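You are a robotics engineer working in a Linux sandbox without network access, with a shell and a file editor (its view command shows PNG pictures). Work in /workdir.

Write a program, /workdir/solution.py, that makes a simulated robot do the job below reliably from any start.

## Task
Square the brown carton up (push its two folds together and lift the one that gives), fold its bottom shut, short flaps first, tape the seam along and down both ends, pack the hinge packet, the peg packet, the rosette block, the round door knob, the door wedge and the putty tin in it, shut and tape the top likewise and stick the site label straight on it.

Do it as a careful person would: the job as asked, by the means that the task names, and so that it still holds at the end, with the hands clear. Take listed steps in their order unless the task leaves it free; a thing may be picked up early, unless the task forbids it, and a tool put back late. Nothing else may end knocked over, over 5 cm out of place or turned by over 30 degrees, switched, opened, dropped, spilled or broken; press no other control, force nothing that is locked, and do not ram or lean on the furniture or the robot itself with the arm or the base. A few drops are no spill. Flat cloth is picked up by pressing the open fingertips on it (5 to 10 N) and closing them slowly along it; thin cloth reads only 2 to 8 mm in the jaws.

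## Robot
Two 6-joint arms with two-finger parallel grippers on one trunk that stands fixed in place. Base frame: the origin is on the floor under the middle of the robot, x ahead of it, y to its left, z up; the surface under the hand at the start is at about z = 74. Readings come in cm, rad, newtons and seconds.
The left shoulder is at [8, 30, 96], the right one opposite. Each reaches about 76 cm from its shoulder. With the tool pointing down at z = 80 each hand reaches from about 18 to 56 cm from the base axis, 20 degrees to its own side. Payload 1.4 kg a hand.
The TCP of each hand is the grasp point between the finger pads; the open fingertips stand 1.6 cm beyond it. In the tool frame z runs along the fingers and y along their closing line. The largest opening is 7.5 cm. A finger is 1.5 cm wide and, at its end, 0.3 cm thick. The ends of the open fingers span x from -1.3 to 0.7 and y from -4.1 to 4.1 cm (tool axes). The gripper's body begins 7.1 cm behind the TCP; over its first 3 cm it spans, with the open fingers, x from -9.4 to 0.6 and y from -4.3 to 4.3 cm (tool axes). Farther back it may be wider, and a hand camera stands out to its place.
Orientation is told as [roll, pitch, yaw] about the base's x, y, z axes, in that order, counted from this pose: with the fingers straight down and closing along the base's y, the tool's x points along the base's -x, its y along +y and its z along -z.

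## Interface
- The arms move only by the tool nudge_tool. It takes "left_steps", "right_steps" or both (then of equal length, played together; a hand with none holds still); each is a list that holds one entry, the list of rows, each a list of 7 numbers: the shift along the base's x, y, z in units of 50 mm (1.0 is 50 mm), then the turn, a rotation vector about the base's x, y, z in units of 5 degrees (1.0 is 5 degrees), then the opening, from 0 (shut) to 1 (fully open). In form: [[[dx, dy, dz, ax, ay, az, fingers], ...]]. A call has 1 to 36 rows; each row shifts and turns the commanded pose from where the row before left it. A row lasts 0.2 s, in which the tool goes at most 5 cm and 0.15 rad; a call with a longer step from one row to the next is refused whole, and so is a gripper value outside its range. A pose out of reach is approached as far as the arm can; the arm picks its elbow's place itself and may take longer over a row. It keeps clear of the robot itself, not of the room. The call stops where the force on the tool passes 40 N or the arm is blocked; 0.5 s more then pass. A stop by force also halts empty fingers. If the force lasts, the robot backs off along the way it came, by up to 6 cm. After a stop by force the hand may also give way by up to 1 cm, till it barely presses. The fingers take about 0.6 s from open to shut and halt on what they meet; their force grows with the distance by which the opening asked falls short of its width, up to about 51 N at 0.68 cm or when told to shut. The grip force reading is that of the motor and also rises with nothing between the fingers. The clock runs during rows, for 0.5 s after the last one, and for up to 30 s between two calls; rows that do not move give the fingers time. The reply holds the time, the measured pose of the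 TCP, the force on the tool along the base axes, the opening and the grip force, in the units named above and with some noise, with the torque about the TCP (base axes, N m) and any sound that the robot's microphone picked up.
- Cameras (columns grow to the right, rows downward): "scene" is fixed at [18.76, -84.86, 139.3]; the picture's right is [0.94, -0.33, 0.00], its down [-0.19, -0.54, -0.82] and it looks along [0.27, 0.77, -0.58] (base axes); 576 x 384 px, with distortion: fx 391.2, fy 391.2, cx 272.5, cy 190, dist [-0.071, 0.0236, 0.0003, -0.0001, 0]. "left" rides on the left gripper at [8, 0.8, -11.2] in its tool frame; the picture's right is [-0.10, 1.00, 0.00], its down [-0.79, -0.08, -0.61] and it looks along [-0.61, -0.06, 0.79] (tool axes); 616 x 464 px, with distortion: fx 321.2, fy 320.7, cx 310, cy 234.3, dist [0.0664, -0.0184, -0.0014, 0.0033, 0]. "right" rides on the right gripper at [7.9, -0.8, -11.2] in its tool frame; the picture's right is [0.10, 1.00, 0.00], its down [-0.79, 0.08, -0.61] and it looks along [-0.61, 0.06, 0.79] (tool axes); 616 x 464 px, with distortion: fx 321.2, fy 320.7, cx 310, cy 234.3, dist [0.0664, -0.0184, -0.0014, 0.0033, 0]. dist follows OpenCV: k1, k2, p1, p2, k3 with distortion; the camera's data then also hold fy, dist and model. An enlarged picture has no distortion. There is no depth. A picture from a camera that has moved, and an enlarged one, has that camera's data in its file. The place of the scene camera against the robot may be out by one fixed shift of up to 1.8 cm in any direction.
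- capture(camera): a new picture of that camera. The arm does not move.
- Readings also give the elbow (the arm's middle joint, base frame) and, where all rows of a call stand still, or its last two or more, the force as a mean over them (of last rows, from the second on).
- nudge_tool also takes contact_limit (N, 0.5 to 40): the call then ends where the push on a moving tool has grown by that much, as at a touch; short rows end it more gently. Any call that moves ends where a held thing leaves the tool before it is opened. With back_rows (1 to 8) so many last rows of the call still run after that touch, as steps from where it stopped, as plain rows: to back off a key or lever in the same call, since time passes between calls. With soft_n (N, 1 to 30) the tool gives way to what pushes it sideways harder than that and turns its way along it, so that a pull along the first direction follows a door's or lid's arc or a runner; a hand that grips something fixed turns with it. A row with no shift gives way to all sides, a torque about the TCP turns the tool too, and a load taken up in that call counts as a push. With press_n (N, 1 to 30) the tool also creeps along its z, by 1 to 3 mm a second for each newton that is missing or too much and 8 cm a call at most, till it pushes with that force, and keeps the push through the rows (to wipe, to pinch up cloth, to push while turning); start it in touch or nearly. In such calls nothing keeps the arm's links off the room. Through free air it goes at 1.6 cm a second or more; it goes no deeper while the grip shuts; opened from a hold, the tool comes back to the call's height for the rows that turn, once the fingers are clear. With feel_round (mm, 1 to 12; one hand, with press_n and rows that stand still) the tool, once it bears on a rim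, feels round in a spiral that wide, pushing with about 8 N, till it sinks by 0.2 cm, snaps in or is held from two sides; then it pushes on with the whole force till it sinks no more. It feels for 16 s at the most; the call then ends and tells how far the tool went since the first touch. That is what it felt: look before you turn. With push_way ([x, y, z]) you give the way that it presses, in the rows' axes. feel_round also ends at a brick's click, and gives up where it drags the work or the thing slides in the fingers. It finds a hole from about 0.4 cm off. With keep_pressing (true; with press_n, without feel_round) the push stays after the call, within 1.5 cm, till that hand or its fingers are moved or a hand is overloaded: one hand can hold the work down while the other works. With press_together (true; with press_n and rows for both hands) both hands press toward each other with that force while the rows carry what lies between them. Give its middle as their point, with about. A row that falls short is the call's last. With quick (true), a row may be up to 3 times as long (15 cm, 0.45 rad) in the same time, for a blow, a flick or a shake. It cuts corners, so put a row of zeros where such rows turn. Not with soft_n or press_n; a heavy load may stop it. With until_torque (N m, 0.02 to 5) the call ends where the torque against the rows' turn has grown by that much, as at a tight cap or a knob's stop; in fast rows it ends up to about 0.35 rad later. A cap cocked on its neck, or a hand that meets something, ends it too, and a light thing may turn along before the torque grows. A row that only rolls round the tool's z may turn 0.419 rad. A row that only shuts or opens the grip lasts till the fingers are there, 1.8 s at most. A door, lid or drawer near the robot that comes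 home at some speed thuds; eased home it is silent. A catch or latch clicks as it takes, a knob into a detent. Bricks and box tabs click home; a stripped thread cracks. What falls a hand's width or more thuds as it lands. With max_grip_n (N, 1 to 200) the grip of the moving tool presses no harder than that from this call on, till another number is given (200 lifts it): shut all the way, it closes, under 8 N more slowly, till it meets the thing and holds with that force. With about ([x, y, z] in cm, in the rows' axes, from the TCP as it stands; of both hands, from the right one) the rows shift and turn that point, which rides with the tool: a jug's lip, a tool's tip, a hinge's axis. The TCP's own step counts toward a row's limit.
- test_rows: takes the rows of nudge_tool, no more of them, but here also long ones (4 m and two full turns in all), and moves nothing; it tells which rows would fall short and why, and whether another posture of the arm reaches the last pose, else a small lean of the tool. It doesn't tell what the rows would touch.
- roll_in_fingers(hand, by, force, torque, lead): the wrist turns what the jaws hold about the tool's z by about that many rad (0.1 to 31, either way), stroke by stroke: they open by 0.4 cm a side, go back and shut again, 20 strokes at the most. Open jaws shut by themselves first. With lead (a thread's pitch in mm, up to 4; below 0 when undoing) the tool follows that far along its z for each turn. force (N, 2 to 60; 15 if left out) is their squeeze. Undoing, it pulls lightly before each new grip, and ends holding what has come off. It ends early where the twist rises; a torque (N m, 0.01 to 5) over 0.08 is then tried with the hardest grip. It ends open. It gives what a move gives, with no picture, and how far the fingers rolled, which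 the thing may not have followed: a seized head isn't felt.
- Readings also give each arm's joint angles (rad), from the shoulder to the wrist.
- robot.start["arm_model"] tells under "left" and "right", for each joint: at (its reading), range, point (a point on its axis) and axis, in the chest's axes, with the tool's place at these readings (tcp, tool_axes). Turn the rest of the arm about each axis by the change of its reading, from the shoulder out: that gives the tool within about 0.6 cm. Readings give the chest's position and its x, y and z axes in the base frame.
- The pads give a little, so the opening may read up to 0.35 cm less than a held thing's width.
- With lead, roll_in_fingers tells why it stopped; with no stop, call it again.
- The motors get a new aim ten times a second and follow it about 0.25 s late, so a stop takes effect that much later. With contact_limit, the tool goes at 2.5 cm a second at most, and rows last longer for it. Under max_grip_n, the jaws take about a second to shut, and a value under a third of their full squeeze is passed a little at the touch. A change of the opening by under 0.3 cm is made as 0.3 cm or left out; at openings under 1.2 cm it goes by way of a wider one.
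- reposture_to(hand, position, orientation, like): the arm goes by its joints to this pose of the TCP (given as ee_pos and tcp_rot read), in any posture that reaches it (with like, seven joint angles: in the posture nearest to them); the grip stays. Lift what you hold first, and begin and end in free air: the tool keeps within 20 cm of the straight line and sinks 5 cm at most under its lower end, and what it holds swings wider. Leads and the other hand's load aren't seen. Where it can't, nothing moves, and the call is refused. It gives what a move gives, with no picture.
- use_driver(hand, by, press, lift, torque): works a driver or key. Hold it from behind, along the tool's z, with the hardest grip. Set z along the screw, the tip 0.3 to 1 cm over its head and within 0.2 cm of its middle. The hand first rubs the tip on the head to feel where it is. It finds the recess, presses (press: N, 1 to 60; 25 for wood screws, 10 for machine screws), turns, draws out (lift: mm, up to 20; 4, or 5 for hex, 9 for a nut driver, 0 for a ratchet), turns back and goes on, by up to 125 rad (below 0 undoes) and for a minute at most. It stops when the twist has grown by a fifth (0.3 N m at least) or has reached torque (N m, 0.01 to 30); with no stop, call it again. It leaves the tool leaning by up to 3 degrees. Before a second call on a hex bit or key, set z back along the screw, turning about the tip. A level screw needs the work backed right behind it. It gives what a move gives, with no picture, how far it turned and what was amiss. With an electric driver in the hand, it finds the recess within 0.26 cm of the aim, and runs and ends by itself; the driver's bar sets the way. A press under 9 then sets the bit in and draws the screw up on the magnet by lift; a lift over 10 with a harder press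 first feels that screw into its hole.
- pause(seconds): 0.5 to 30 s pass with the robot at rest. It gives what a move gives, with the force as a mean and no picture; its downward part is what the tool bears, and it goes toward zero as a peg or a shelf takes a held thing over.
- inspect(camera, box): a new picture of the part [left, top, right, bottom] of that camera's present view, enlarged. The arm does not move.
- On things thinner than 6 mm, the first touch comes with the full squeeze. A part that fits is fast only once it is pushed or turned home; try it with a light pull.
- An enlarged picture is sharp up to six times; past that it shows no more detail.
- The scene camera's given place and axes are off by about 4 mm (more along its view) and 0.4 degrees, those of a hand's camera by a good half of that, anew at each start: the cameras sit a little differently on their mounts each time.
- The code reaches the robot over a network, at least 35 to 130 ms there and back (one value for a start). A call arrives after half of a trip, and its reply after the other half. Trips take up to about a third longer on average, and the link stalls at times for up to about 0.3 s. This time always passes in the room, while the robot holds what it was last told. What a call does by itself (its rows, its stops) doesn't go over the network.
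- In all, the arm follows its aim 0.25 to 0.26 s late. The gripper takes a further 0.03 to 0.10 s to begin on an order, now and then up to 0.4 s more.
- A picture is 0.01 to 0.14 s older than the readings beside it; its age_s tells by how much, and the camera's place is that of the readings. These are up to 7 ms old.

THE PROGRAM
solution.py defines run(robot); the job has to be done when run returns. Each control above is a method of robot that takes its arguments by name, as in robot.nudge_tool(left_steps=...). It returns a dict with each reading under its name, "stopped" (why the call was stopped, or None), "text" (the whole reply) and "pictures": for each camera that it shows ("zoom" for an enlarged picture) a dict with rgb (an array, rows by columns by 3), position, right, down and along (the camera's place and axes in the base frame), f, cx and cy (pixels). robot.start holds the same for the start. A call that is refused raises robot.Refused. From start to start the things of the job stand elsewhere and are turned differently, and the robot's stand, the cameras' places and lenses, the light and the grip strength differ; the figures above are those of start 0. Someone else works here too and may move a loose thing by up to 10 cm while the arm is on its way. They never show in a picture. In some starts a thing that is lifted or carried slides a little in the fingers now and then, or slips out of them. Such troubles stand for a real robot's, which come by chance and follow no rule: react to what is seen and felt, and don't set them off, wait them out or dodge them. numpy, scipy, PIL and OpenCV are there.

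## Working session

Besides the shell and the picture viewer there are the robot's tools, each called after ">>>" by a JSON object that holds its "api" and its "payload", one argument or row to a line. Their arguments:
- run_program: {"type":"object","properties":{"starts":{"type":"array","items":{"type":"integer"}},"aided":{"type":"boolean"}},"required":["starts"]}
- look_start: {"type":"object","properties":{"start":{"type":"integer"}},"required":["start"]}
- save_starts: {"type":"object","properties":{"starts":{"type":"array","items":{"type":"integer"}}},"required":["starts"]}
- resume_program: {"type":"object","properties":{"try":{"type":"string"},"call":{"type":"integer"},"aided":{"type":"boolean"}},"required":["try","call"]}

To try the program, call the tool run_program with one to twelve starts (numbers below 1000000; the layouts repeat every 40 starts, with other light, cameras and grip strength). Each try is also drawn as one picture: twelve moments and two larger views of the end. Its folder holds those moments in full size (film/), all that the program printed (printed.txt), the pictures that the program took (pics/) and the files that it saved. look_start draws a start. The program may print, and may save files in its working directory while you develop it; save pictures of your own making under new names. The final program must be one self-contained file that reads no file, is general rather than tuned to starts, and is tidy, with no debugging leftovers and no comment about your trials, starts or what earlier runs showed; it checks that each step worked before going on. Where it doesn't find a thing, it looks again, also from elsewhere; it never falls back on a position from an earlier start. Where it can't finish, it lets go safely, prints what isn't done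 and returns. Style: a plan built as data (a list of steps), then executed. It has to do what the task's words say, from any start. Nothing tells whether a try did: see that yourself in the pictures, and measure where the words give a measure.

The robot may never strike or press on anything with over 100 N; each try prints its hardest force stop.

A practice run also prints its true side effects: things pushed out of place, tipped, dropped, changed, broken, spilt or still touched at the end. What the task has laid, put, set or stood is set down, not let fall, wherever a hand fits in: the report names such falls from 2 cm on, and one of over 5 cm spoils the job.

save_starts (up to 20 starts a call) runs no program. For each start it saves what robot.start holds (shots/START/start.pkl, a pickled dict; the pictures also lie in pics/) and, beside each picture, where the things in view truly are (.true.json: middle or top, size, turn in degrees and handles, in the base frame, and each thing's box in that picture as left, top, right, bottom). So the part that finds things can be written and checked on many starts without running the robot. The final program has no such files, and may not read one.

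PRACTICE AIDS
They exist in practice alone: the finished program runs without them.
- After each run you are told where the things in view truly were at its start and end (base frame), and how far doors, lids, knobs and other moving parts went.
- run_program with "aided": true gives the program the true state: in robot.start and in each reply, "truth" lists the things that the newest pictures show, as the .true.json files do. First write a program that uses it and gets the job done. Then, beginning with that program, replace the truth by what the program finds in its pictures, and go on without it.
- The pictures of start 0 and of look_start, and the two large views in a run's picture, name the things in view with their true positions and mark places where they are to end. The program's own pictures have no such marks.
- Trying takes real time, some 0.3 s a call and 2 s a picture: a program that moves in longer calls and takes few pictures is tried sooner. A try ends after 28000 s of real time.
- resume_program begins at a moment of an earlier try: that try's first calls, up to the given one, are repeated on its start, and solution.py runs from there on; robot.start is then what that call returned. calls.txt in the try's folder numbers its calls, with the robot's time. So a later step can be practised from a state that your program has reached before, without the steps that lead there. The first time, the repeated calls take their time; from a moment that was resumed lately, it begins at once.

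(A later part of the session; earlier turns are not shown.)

```bash
cd /workdir && wc -l src/*.py dev/*.py
```

```text
   314 src/a_base.py
   200 src/b_calib.py
   200 src/c_room.py
    20 src/d_see.py
   241 src/e_carton.py
    67 src/f_turn.py
   155 src/g_tape.py
    75 dev/aid.py
    69 dev/ba.py
    41 dev/bb.py
    27 dev/c1.py
    19 dev/cal_test.py
    49 dev/dry.py
    21 dev/dv.py
    19 dev/e1.py
    19 dev/e10.py
    15 dev/e11.py
    33 dev/e12.py
     8 dev/e13.py
    23 dev/e14.py
    32 dev/e2.py
    25 dev/e3.py
    37 dev/e4.py
    29 dev/e5.py
    31 dev/e6.py
    22 dev/e7.py
     4 dev/e8.py
    19 dev/e9.py
    10 dev/ed.py
    17 dev/geo.py
    25 dev/lay.py
   452 dev/lib.py
    44 dev/off.py
     7 dev/r.py
    96 dev/s1.py
    39 dev/s2.py
    30 dev/s3.py
    31 dev/s3_old.py
    37 dev/sq.py
    35 dev/sq2.py
    52 dev/t1.py
    23 dev/tn.py
    92 dev/truth.py
     1 dev/x1.py
     1 dev/x2.py
    32 dev/x3.py
  2838 total
```

```bash
cd /workdir && cat src/a_base.py
```

```text
"""Makes up a flat carton, packs it, tapes it shut and labels it, with two arms.

Lengths are in cm, angles in degrees (joint angles in rad), forces in N; all in the base frame.
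"""
import cv2
import numpy as np
from scipy.sparse import coo_matrix
from scipy.sparse.csgraph import connected_components
from scipy.spatial.distance import cdist
from scipy.spatial.transform import Rotation

TABLE = 74.0
HANDS = ('left', 'right')
SIDE = {'left': 1.0, 'right': -1.0}
X, Y, Z = np.eye(3)
NONE = np.zeros(3)
DOWN = np.diag([-1.0, 1.0, -1.0])


class Trouble(Exception):
    """A step did not give what it should."""


def require(condition, message):
    if not condition:
        raise Trouble(message)


# ---------------------------------------------------------------- geometry

def vec(*values):
    return np.array(values, float)


def norm(v):
    return np.linalg.norm(v, axis=-1)


def unit(v):
    return np.asarray(v, float) / norm(v)


def sin(degrees):
    return np.sin(np.radians(degrees))


def cos(degrees):
    return np.cos(np.radians(degrees))


def wrap(degrees, period=360):
    return (degrees + period / 2) % period - period / 2


def heading(v):
    return np.degrees(np.arctan2(v[1], v[0]))


def level(p, z):
    return vec(p[0], p[1], z)


def spin(v):
    """Rotation matrix of a rotation vector."""
    return cv2.Rodrigues(np.asarray(v, float))[0]


def rotvec(R):
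    return Rotation.from_matrix(R).as_rotvec()


def turn(axis, degrees):
    return spin(unit(axis) * np.radians(degrees))


def rpy(roll=0.0, pitch=0.0, yaw=0.0):
    """Tool axes, counted from fingers down; a negative pitch points them ahead."""
    return turn(Z, yaw) @ turn(Y, pitch) @ turn(X, roll) @ DOWN


def frame(z, y):
    x = unit(np.cross(y, z))
    return np.column_stack([x, np.cross(unit(z), x), unit(z)])


def tip(p, R):
    """The TCP for fingertips at p."""
    return p - 1.6 * R[:, 2]


# ---------------------------------------------------------------- the arms

LIMITS = np.array([[-2.58, 3.01], [-1.53, 2.05], [0.04, 3.05], [-1.53, 1.53], [0.04, 3.10], [-2.05, 2.05]])
STIFFNESS = vec(80, 80, 80, 11, 10, 10)
SLACK = vec(0.007, 0.020, 0.017, 0.017, 0.013, 0.013)
WRIST = vec(4.4, 0, 16.63)


def chain(hand, q):
    """Tool position and axes, and each joint's point and axis, at the joint angles q."""
    s = SIDE[hand]
    axes = [-s * Z, Y, Y, Y, s * X, s * Z]
    links = [vec(6, 30 * s, 96), 2 * X, 26.4 * Z, vec(24.5, 0, 6.0), -7.4 * Z, NONE]
    p, R, points, ways = NONE, np.eye(3), [], []
    for link, axis, angle in zip(links, axes, q - vec(0, 0, 1, 1, 1, 0) * np.pi / 2):
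        p = p + R @ link
        points.append(p)
        ways.append(R @ axis)
        R = R @ spin(axis * angle)
    R = R @ DOWN
    return p + R @ WRIST, R, np.array(points), np.array(ways)


def joints(hand, p, R):
    """Joint angles for a tool pose, and their least distance from a limit (below 0: out of reach)."""
    s = SIDE[hand]
    w = p - R @ WRIST - vec(6, 30 * s, 96)
    azimuth = np.arctan2(w[1], w[0])
    L = spin(-azimuth * Z) @ R
    side = np.arcsin(np.clip(L[1, 2], -1, 1))
    pitch = (np.arctan2(-L[2, 2], L[0, 2]) + 2.0) % (2 * np.pi) - 2.0
    M = (spin((pitch - np.pi / 2) * Y) @ spin(side * X)).T @ L @ DOWN
    r, h = np.hypot(w[0], w[1]) - 2 - 7.4 * np.cos(pitch), w[2] + 7.4 * np.sin(pitch)
    d, upper, lower = np.hypot(r, h), 26.4, np.hypot(24.5, 6.0)
    bend = np.arccos(np.clip((d * d - upper ** 2 - lower ** 2) / (2 * upper * lower), -1, 1))
    shoulder = np.arctan2(r, h) - np.arctan2(lower * np.sin(bend), upper + lower * np.cos(bend))
    elbow = bend + np.arctan2(6.0, 24.5)
    q = vec(-s * azimuth, shoulder, elbow, pitch - shoulder - elbow + np.pi / 2, np.pi / 2 + s * side,
            s * np.arctan2(M[1, 0], M[0, 0]))
    return q, min(np.min(q - LIMITS[:, 0]), np.min(LIMITS[:, 1] - q), (upper + lower - d) / 5)


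def read_pose(reading, hand):
    return np.array(reading[hand + '_ee_pos']), rpy(*np.degrees(reading[hand + '_tcp_rot']))


class Arm:
    """One arm: where it is meant to be, and the command that brings its soft joints there."""

    def __init__(self, hand, reading):
        self.hand = hand
        self.offset = np.zeros(6)
        self.point = 1.2 * Z
        self.load = (0.0, NONE)
        self.held = np.zeros((0, 4))
        self.grip = min(1.0, reading[hand + '_opening'] / 7.5)
        self.read(reading)
        self.restart()

    def read(self, reading):
        self.read_at = read_pose(reading, self.hand)
        self.opening = reading[self.hand + '_opening']

    def restart(self):
        """After a stop the robot's command is its present pose."""
        self.sent, self.aim = self.read_at, self.pose()
        self.way, self.bias, self.push = np.zeros(6), np.zeros(6), NONE

    def angles(self):
        return joints(self.hand, *self.read_at)[0] + self.offset

    def pose(self):
        return chain(self.hand, self.angles())[:2]

    def tips(self):
        p, R = self.pose()
        return p + 1.6 * R[:, 2]

    def levers(self, q, point):
        p, R, points, axes = chain(self.hand, q)
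        return np.cross(axes, p + R @ point - points) / 100

    def felt(self):
        """The hand's push on its work, from how far the joints trail their command."""
        q = self.angles()
        lag = joints(self.hand, *self.sent)[0] + self.offset - q - SLACK * self.way
        torque = STIFFNESS * lag - self.levers(q, self.load[1])[:, 2] * self.load[0]
        weight = 1 / (STIFFNESS * SLACK + 0.2)
        return np.linalg.lstsq(self.levers(q, self.point) * weight[:, None], torque * weight, rcond=None)[0]

    def command(self, q, push):
        """The pose to ask for; where a joint meets its limit, the others keep the work point in place."""
        torque = self.levers(q, self.point) @ push + self.levers(q, self.load[1])[:, 2] * self.load[0]
        wish = q - self.offset + SLACK * self.way + self.bias + torque / STIFFNESS
        held = np.clip(wish, LIMITS[:, 0], LIMITS[:, 1])
        if np.any(held != wish):
            levers = self.levers(q, self.point).T
            held[:3] += np.linalg.lstsq(levers[:, :3], levers @ (wish - held), rcond=0.08)[0]
        return chain(self.hand, held)[:2]


def swing(hand, start, end, lift=0.0):
    """Waypoints from one pose to another, evenly through the joints."""
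    q0, q1 = joints(hand, *start)[0], joints(hand, *end)[0]
    count = int(np.abs(q1 - q0).max() / 0.12) + 1
    way = []
    for share in np.arange(1, count + 1) / count:
        p, R = chain(hand, q0 + (q1 - q0) * share)[:2]
        way.append((p + Z * lift * np.sin(np.pi * share), R))
    return way


class Bot:
    """The robot, with its readings and pictures put right by what the survey has found."""

    def __init__(self, robot):
        self.robot = robot
        self.arm = {h: Arm(h, robot.start) for h in HANDS}
        self.left, self.right = self.arm['left'], self.arm['right']
        self.mount = {camera: np.zeros(6) for camera in (*HANDS, 'scene')}
        self.heard = ''
        self.known = {}
        self.things = {}

    def take(self, reply):
        for arm in self.arm.values():
            arm.read(reply)
        self.heard += ' '.join(line for line in reply['text'].split('\n') if 'heard' in line)
        return reply

    def wait(self, seconds):
        self.take(self.robot.pause(seconds=seconds))

    def send(self, goals, **options):
        """Plays (position, axes, opening) goals for each hand; False if they were cut short."""
        rows = {h: [] for h in goals}
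        last = {h: self.arm[h].sent for h in goals}
        for stage in zip(*goals.values()):
            steps = [(p - last[h][0], rotvec(R @ last[h][1].T)) for h, (p, R, _) in zip(goals, stage)]
            count = max(int(max(norm(shift) / 4.9, norm(angle) / 0.147)) + 1 for shift, angle in steps)
            for h, (shift, angle), (p, R, opening) in zip(goals, steps, stage):
                rows[h] += [np.r_[shift / count / 5, np.degrees(angle) / count / 5, opening].tolist()] * count
                last[h] = (p, R)
        total = len(rows[next(iter(goals))])
        size = int(np.ceil(total / np.ceil(total / 36)))
        for first in range(0, total, size):
            part = {h: rows[h][first:first + size] for h in goals}
            reply = self.take(self.robot.nudge_tool(**{h + '_steps': [part[h]] for h in goals}, **options))
            stopped = reply['stopped'] or 'out of reach' in reply['text']
            for h in goals:
                self.arm[h].grip = part[h][-1][6]
                if stopped:
                    self.arm[h].restart()
            if stopped:
                return False
        for h in goals:
            self.arm[h].sent = last[h]
        return True

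    def move(self, left=None, right=None, step=3.0, turn_step=0.11, rest=0, settle=0, **options):
        """Straight legs through waypoints (position, axes, opening, push); None keeps a value."""
        ways = {h: way for h, way in zip(HANDS, (left, right)) if way is not None}
        goals = {h: [] for h in ways}
        now = {h: (*self.arm[h].aim, self.arm[h].grip, self.arm[h].push) for h in ways}
        q = {h: joints(h, *self.arm[h].aim)[0] for h in ways}
        for k in range(max(len(way) for way in ways.values())):
            given = {h: (*(way[k] if k < len(way) else ()), *[None] * 4) for h, way in ways.items()}
            to = {h: [old if new is None else new for old, new in zip(now[h], given[h])] for h in ways}
            legs = {h: (to[h][0] - now[h][0], rotvec(to[h][1] @ now[h][1].T), to[h][3] - now[h][3]) for h in ways}
            count = max(int(max(norm(shift) / step, norm(angle) / turn_step, norm(push) / 2.5) - 1e-6) + 1
                        for shift, angle, push in legs.values())
            for h, (shift, angle, push) in legs.items():
                arm = self.arm[h]
                for share in np.arange(1, count + 1) / count:
                    ahead = self.solve(h, now[h][0] + shift * share, spin(angle * share) @ now[h][1], to[h][2])
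                    arm.way = np.clip(arm.way + (ahead - q[h]) / 0.002, -1, 1)
                    q[h] = ahead
                    goals[h].append((*arm.command(ahead, now[h][3] + push * share), to[h][2]))
            now = to
        for h in ways:
            goals[h] += goals[h][-1:] * rest
            self.arm[h].aim, self.arm[h].push = tuple(now[h][:2]), now[h][3]
        done = self.send(goals, **options)
        require(done or 'contact_limit' in options, 'a move was stopped')
        for _ in range(settle if done else 0):
            self.settle(ways)
        return done

    def solve(self, hand, p, R, opening):
        q, margin = joints(hand, p, R)
        require(margin > -0.12, f'the {hand} hand cannot reach {np.round(p)}')
        return q

    def settle(self, hands):
        """Takes out what friction has left between the aim and the readings."""
        goals = {}
        for h in hands:
            arm = self.arm[h]
            p, R = arm.pose()
            if norm(p - arm.aim[0]) > 0.12 or norm(rotvec(R @ arm.aim[1].T)) > 0.02:
                q = joints(h, *arm.aim)[0]
                gap = np.clip(q - arm.angles(), -0.05, 0.05)
                off = np.abs(gap) > 0.0015
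                arm.bias = arm.bias + off * gap * np.where(gap * arm.way > 0, 0.9, 0.4)
                arm.way = np.where(off, np.sign(gap), arm.way)
                goals[h] = [(*arm.command(q, arm.push), arm.grip)] * 2
        if goals:
            require(self.send(goals), 'a move was stopped')

    def go(self, hand, *way, **options):
        return self.move(**{hand: way}, **options)

    def both(self, way_of, **options):
        return self.move(*(way_of(h) for h in HANDS), **options)

    def look(self, camera, box=None):
        """A new picture, or an enlarged part of one."""
        if box is None:
            picture = self.robot.capture(camera=camera)['pictures'][camera]
        else:
            picture = self.robot.inspect(camera=camera, box=[int(v) for v in box])['pictures']['zoom']
        view = View(camera, picture, self.arm)
        view.correct(self.arm[camera].offset if camera in HANDS else None, self.mount[camera])
        return view
```

```bash
cd /workdir && cat src/e_carton.py
```

```text
# ---------------------------------------------------------------- making up the carton

def reach(hand, poses):
    return min(joints(hand, *pose[:2])[1] for pose in poses)


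def first_in_reach(hand, options, poses_of):
    """The first option whose poses are well within reach, or else the best one."""
    return max(options, key=lambda option: min(0.15, reach(hand, poses_of(option))))


def backstop(bot, shifts):
    """Where and how the left fingertips stand against the left fold of the lying carton, clear of the items."""
    box = bot.things['carton']
    right, blocks = -box.axes[:, 1], blocks_of(bot, 'carton')
    fold = box.place - (LONG - SHORT * sin(box.skew) + 0.8) * right

    def merit(option):
        stop, R = option
        free = min(room(body('left', joints('left', tip(stop + up * Z, R), R)[0], 0), blocks) for up in (0, 3))
        return min(free, 0.3) + 10 * min(0.15, reach('left', [(tip(stop + shift * right + 6 * Z, R), R) for shift in shifts]))

    return max(((fold + aside * box.axes[:, 2], rpy(roll, pitch, box.yaw))
                for aside in (0, 2, -2) for roll in (-25, -19) for pitch in (0, -10, -20, -30)), key=merit)


def ridge(hinge, right, angle):
    """The upper edge of the right wall, raised about its hinge."""
    return hinge + (2 * SHORT * cos(angle) - 0.5) * right + (2 * SHORT * sin(angle) + 0.7) * Z


def open_fold(bot):
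    """Pushes the two folds of the flat carton together and lifts the one that gives."""
    def plan():
        flat = bot.things['carton']
        right = -flat.axes[:, 1]
        hinge = flat.place + (LONG - SHORT) * right
        shift = max(0.0, (hinge[1] + 2) / -right[1])
        stop, RL = backstop(bot, (0, shift))
        fold = hinge + (2 * SHORT + 2.2) * right
        RR = first_in_reach('right', [rpy(-5, pitch, flat.yaw) for pitch in range(-20, -50, -5)],
                            lambda R: [(tip(fold + 6 * Z, R), R), (ridge(hinge, right, 88) + (shift + 1.5) * right, R)])
        return dict(left=(tip(stop + 6 * Z, RL), RL, 1), right=(tip(fold + 7 * Z, RR), RR, 1)), right, shift, stop, fold

    hover, right, shift, stop, fold = approach(bot, 'carton', plan)
    RL, RR = hover['left'][1], hover['right'][1]
    bot.both(lambda h: [(*hover[h][:2], 0)], rest=2)
    bot.move([(tip(stop + 1.2 * Z, RL),)], [(tip(fold + 1.2 * Z, RR),)], step=1.5, settle=1)
    bot.move([(tip(stop, RL),), (None, None, None, -5 * Z)], [(tip(fold, RR),), (None, None, None, -2.5 * Z)], step=0.4, rest=1)
    note('touch', bot.left.tips() - stop, bot.right.tips() - fold)
    require(max(arm.tips()[2] for arm in bot.arm.values()) < TABLE + 0.75, 'a hand has not come down beside its fold')
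    fold = level(fold, bot.right.tips()[2] + 0.35)
    bot.move([(None, None, None, 3 * right - 16 * Z)],
             [(tip(fold, RR), None, None, NONE), (tip(fold - 3.2 * right, RR),), (None, None, None, -4 * right)], step=0.5)
    note('fold', bot.right.tips() - fold)
    fold = fold + right * ((bot.right.tips() - fold) @ right)
    hinge = level(fold - 2 * SHORT * right, TABLE)

    def hold(push):
        return None, None, None, push * right - 16 * Z

    def lift(angle, depth, push, shift=0.0):
        return against(ridge(hinge, right, angle), -right, RR, depth) + shift * right, None, None, -push * right

    bot.move([hold(6)], [(tip(fold, RR), None, None, -9 * right), (tip(fold + 1.5 * Z, RR),)], step=0.5)
    bot.move([hold(14), hold(14), hold(6), hold(3), (None, None, None, 2 * right)],
             [(tip(fold + 2.2 * Z, RR), None, None, -23 * right), lift(12, 0.7, 21), lift(25, 1.2, 8), lift(40, 2, 4)], step=0.7)
    spy(bot, '40')
    stages = ((60, 0.4), (75, 0.75), (88, 1.0))
    bot.move([(tip(stop + 0.9 * Z + shift * share * right, RL), None, None, 2 * right) for share in (0, 0.4, 0.75, 1)],
             [()] + [lift(angle, 2.5, 2.5, shift * share) for angle, share in stages], step=1.5)
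    hinge = hinge + shift * right
    spy(bot, '88')
    bot.go('right', *[lift(angle, 2.5, 0) for angle in (70, 50, 35, 22)], step=2)
    bot.move([(tip(stop + (shift - 1) * right + up * Z, RL), None, None, NONE) for up in (1, 7)],
             [(lift(22, 2.5, 0, 2)[0] + up * Z,) for up in (0, 6)], step=2)
    bot.things['carton'] = bot.things['carton'].but(place=hinge - (LONG - SHORT * cos(21)) * right, skew=-69)
    require(find_carton(bot, 'skew').skew > -78, 'the fold has not given')


def bend_open(bot):
    """Takes the raised fold between the open fingers and bends the walls past square, so that they stay."""
    box = bot.things['carton']
    right, start = -box.axes[:, 1], 90 + box.skew
    hinge = box.place + (LONG - SHORT * cos(start)) * right
    shift = max(0.0, (hinge[1] + 14) / -right[1])

    def prong(angle, R, up=0.0):
        inward = right * 2.5 / np.tan(np.radians(max(angle, 60)))
        return tip(ridge(hinge, right, angle) + (up - 2.5) * Z - inward + 2.5 * R[:, 1], R)

    stop, RL = backstop(bot, (0, shift))
    RR = first_in_reach('right', [rpy(30, pitch, box.yaw) for pitch in range(-18, -50, -6)],
                        lambda R: [(prong(90, R), R), (prong(139, R) + shift * right, R)])
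    travel(bot, left=(tip(stop + 6 * Z, RL), RL, 0), right=(prong(start, RR, 4) + 3.2 * right, RR, 5 / 7.5))
    bot.move([(tip(stop + 0.6 * Z, RL),)], [(prong(start, RR) + 3.2 * right,)], step=1.5, settle=1)
    bot.go('right', *[(prong(angle, RR), None, None, -2.5 * right - 2 * Z * (angle > 50)) for angle in line(start, 90, 5)], step=1.5)
    spy(bot, '90')
    hinge, stop = hinge + shift * right, stop + shift * right + 0.9 * Z
    bot.move([(tip(stop, RL), None, None, 2 * right)], [(prong(90, RR),)], step=1.5)
    bot.go('right', (prong(97, RR), None, None, -1.5 * right - 6 * Z), step=1)
    spy(bot, 'press')
    bot.go('left', (tip(stop + Z - 4 * right, RL), None, None, NONE), (tip(stop + 10 * Z - 9 * right, RL),),
           (tip(stop + 22 * Z - 14 * right - 8 * X, RL),))
    bot.go('right', *[(prong(angle, RR), None, None, -right - 6 * Z) for angle in (110, 122, 135, 139)], step=1.5, rest=1)
    spy(bot, '139')
    bot.go('right', *[(prong(angle, RR, 0.3), None, None, NONE) for angle in (125, 110, 95, 80)], step=1)
    bot.go('right', (prong(72, RR, 1),), (prong(72, RR, 6) + 3 * right,), step=2)
    bot.things['carton'] = box.but(place=hinge - (LONG - 1.5) * right, skew=-10)
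    require(find_carton(bot, 'skew').skew > -30, 'the carton has not stayed open')


def pinch(bot, *hands):
    """Shuts the fingers on a flap; where they halt early, they get a second and a third go."""
    for _ in range(3):
        bot.move(**{h: [(None, None, 0)] for h in hands}, rest=2)
        loose = [h for h in hands if bot.arm[h].opening > 0.6]
        if not loose:
            break
        note('loose', bot.left.opening, bot.right.opening)
        bot.move(**{h: [(None, None, min(1, bot.arm[h].opening / 7.5 + 0.15))] for h in loose}, rest=1)
    require(all(0.1 < bot.arm[h].opening < 1.2 for h in hands), 'a flap is not in the fingers')


def stand_up(bot):
    """Takes the lying carton by the flap of its roof and stands it on the far end, at the work place."""
    box = bot.things['carton']
    up, along, toward = box.axes.T
    depth = WALL + 0.35 if box.lower[0] > 45 else WALL + FLAP + 0.15

    def tool(angle, yaw):
        F = turn(Z, yaw) @ turn(Y, angle)
        return frame(F @ vec(cos(50), -sin(50), 0), F @ Z)

    start = box.centre + (SHORT + 0.1) * (up * cos(box.skew) + along * sin(box.skew)) + 10.9 * toward + 4 * along
    end = bot.known['work place'] + vec(SHORT + 0.1, 4, 0)
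    first = max((20, 24, 28, 32), key=lambda angle: min(0.3, clearance(bot, 'left', (start + 4.8 * toward, tool(angle, box.yaw)), 5, [])))

    def stage(angle, lift=0.0):
        share = max(0, angle - first) / (90 - first)
        height = TABLE + (10.9 + depth) * sin(angle) + (start[2] - TABLE) * cos(angle) * (0.93 if share else 1) + lift
        return level((start - 1.5 * toward) * (1 - share) + end * share, height), tool(max(angle, first), box.yaw * (1 - share))

    travel(bot, left=(start + 4.8 * toward, tool(first, box.yaw), 0.7))
    bot.go('left', (start,), step=2)
    spy(bot, 'at')
    bot.go('left', (start + 2 * Z, None, 0.45), stage(first - 4, 1.2), step=1, rest=1)
    spy(bot, 'lifted')
    pinch(bot, 'left')
    spy(bot, 'pinch')
    bot.go('left', *[stage(angle) for angle in (first + 8, 45, 60, 75)], stage(86, 1), step=2)
    bot.go('left', stage(90, -0.3), step=1, settle=1)
    spy(bot, 'down')
    bot.go('left', (None, None, 0.8), rest=3)
    p, R = bot.left.aim
    bot.go('left', (p + vec(-0.7, 2, 5), turn(Y, -20) @ R), (p + vec(-10, 16, 7), turn(Y, -25) @ R), step=1.5)
    bot.things['carton'] = box.but(place=bot.known['work place'], yaw=0.0, pitch=0.0)
    find_carton(bot, 'skew')


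def true_up(bot):
    """Pinches both short flaps and racks the walls past square and back."""
    box, place = bot.things['carton'], bot.known['work place']
    height = box.centre[2] + 10.6

    def grip(hand, place, yaw, skew, up=0.0):
        return level(place + turn(Z, yaw) @ Y * LONG * SIDE[hand], height + up), rpy(0, -33, yaw + skew)

    travel(bot, **{h: (*grip(h, box.place, box.yaw, box.skew, 6), 1) for h in HANDS})
    bot.both(lambda h: [grip(h, box.place, box.yaw, box.skew)], step=2.5)
    pinch(bot, *HANDS)
    bot.both(lambda h: [grip(h, place, -15, 45)])
    spy(bot, 'racked')
    bot.both(lambda h: [grip(h, place, 3, 0)], settle=1)
    bot.both(lambda h: [(None, None, 0.6)], rest=2)
    bot.both(lambda h: [grip(h, place, 3, 0, 6)])
    bot.things['carton'] = box.but(place=place, yaw=3.0, skew=0.0)
    require(abs(find_carton(bot, 'skew').skew) < 9, 'the carton is not square')


def fold_short_flaps(bot, depth, hold):
    """Folds both short flaps at once, far enough past shut that they spring back to lie level."""
    box = bot.things['carton']

    def stage(hand, angle, push=0.0, away=0.0):
        out = box.axes[:, 1] * SIDE[hand]
        R = end_on(out, np.interp(angle, [0, 90, 130, 160], [50, 45, 35, 12]))
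        face = out * cos(angle) + Z * sin(angle)
        p = box.centre + out * (LONG + 0.15 + away) + Z * (WALL - 0.2) + 6.2 * (Z * cos(angle) - out * sin(angle))
        return tip(p, R), R, 1, -push * face

    travel(bot, **{h: stage(h, 0, away=3)[:3] for h in HANDS})
    bot.both(lambda h: [stage(h, angle, 5.5 * min(1, angle / 45)) for angle in np.linspace(10, depth, 10)], step=1.5)
    bot.wait(hold)
    spy(bot, 'over')
    bot.both(lambda h: [stage(h, angle) for angle in (130, 110, 90, 70, 45)], step=1.5)
    bot.things['carton'] = box.but(upper=(88, 88, 0, 0))
    require(min(find_carton(bot, 'skew', 'short flaps').upper[:2]) > 80, 'the short flaps have sprung back')


def fold_long_flaps(bot):
    """Bends both long flaps by their ends; then the left hand straddles the seam and holds both shut."""
    box = bot.things['carton']
    goal = box.but(place=taping_place(bot), yaw=0.0, skew=0.0, upper=[90] * 4)

    def stage(hand, angle, roll, opening, end=8.5, radius=6.0, lean=None, push=0.0, pull=0.0, share=1.0):
        F = turn(Z, box.yaw + (goal.yaw - box.yaw) * share)
        out, side = F @ Y * SIDE[hand], -F @ X * SIDE[hand]
        face, Q = side * cos(angle) + Z * sin(angle), turn(np.cross(side, Z), roll)
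        R = Q @ end_on(out, lean or {'left': 72, 'right': 60}[hand])
        p = box.centre + (goal.place - box.place) * share + Z * (WALL + 0.15) + side * SHORT + out * end
        p = p + radius * (Z * cos(angle) - side * sin(angle)) + 0.18 * face
        return tip(p - Q @ side * opening / 2 * (lean == 40), R), R, opening / 7.5, -push * face - pull * out

    def straddle(angle, roll, opening, push=0.0, radius=6.3):
        return stage('left', angle, roll, opening, radius=radius, lean=40, push=push)

    travel(bot, **{h: stage(h, 0, 20 * (h == 'right'), 6, end=12, radius=9.5, lean=60, share=0)[:3] for h in HANDS})
    bot.both(lambda h: [stage(h, 0, 0, 6, share=0)], settle=1)
    pinch(bot, *HANDS)
    spy(bot, 'pinch')
    bot.both(lambda h: [stage(h, angle, angle, 0, push=4 * (angle > 0), pull=-3 * cos(angle) * (angle > 0), share=share)
                        for angle, share in ((0, 0.4), (12, 0.4), (24, 0.5), (36, 0.7), (48, 0.9), (58, 1), (64, 1))], step=1.5)
    spy(bot, '64')
    bot.move([stage('left', angle, angle, 0, push=push) for angle, push in ((52, 2), (40, 1), (30, 0))],
             [stage('right', 62, 62, 0, push=2)], step=1.5)
    bot.go('left', (None, None, 0.45), stage('left', 28, 28, 3.4, end=10, radius=10.5), step=2.5)
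    bot.go('left', straddle(12, -5, 7.5, radius=9.8), straddle(14, -10, 7.5, radius=6.5))
    spy(bot, 'hook')
    bot.move([straddle(28, -10, 7.5, 1), straddle(40, -10, 7.5, 3), straddle(52, -8, 7.5, 5), straddle(62, 0, 6.3, 6),
              (*straddle(64, 0, 6.2)[:3], -12 * Z)], [()] * 4 + [(None, None, None, NONE)], step=1.5)
    spy(bot, '62')
    bot.go('right', (None, None, 0.18), stage('right', 62, 62, 1.35, end=13, radius=7),
           stage('right', 50, 35, 1.35, end=14, radius=9, lean=50), step=2)
    spy(bot, 'out')
    bot.go('left', *[(*straddle(angle, 0, 2 * (SHORT + 0.1 - 6.3 * sin(angle)))[:3], -push * Z)
                     for angle, push in ((72, 14), (81, 15), (90, 19))], step=1)
    bot.things['carton'] = goal
    require(min(find_carton(bot, 'skew', 'long flaps', hands=['right']).upper[2:]) > 83, 'the long flaps are not shut')
```

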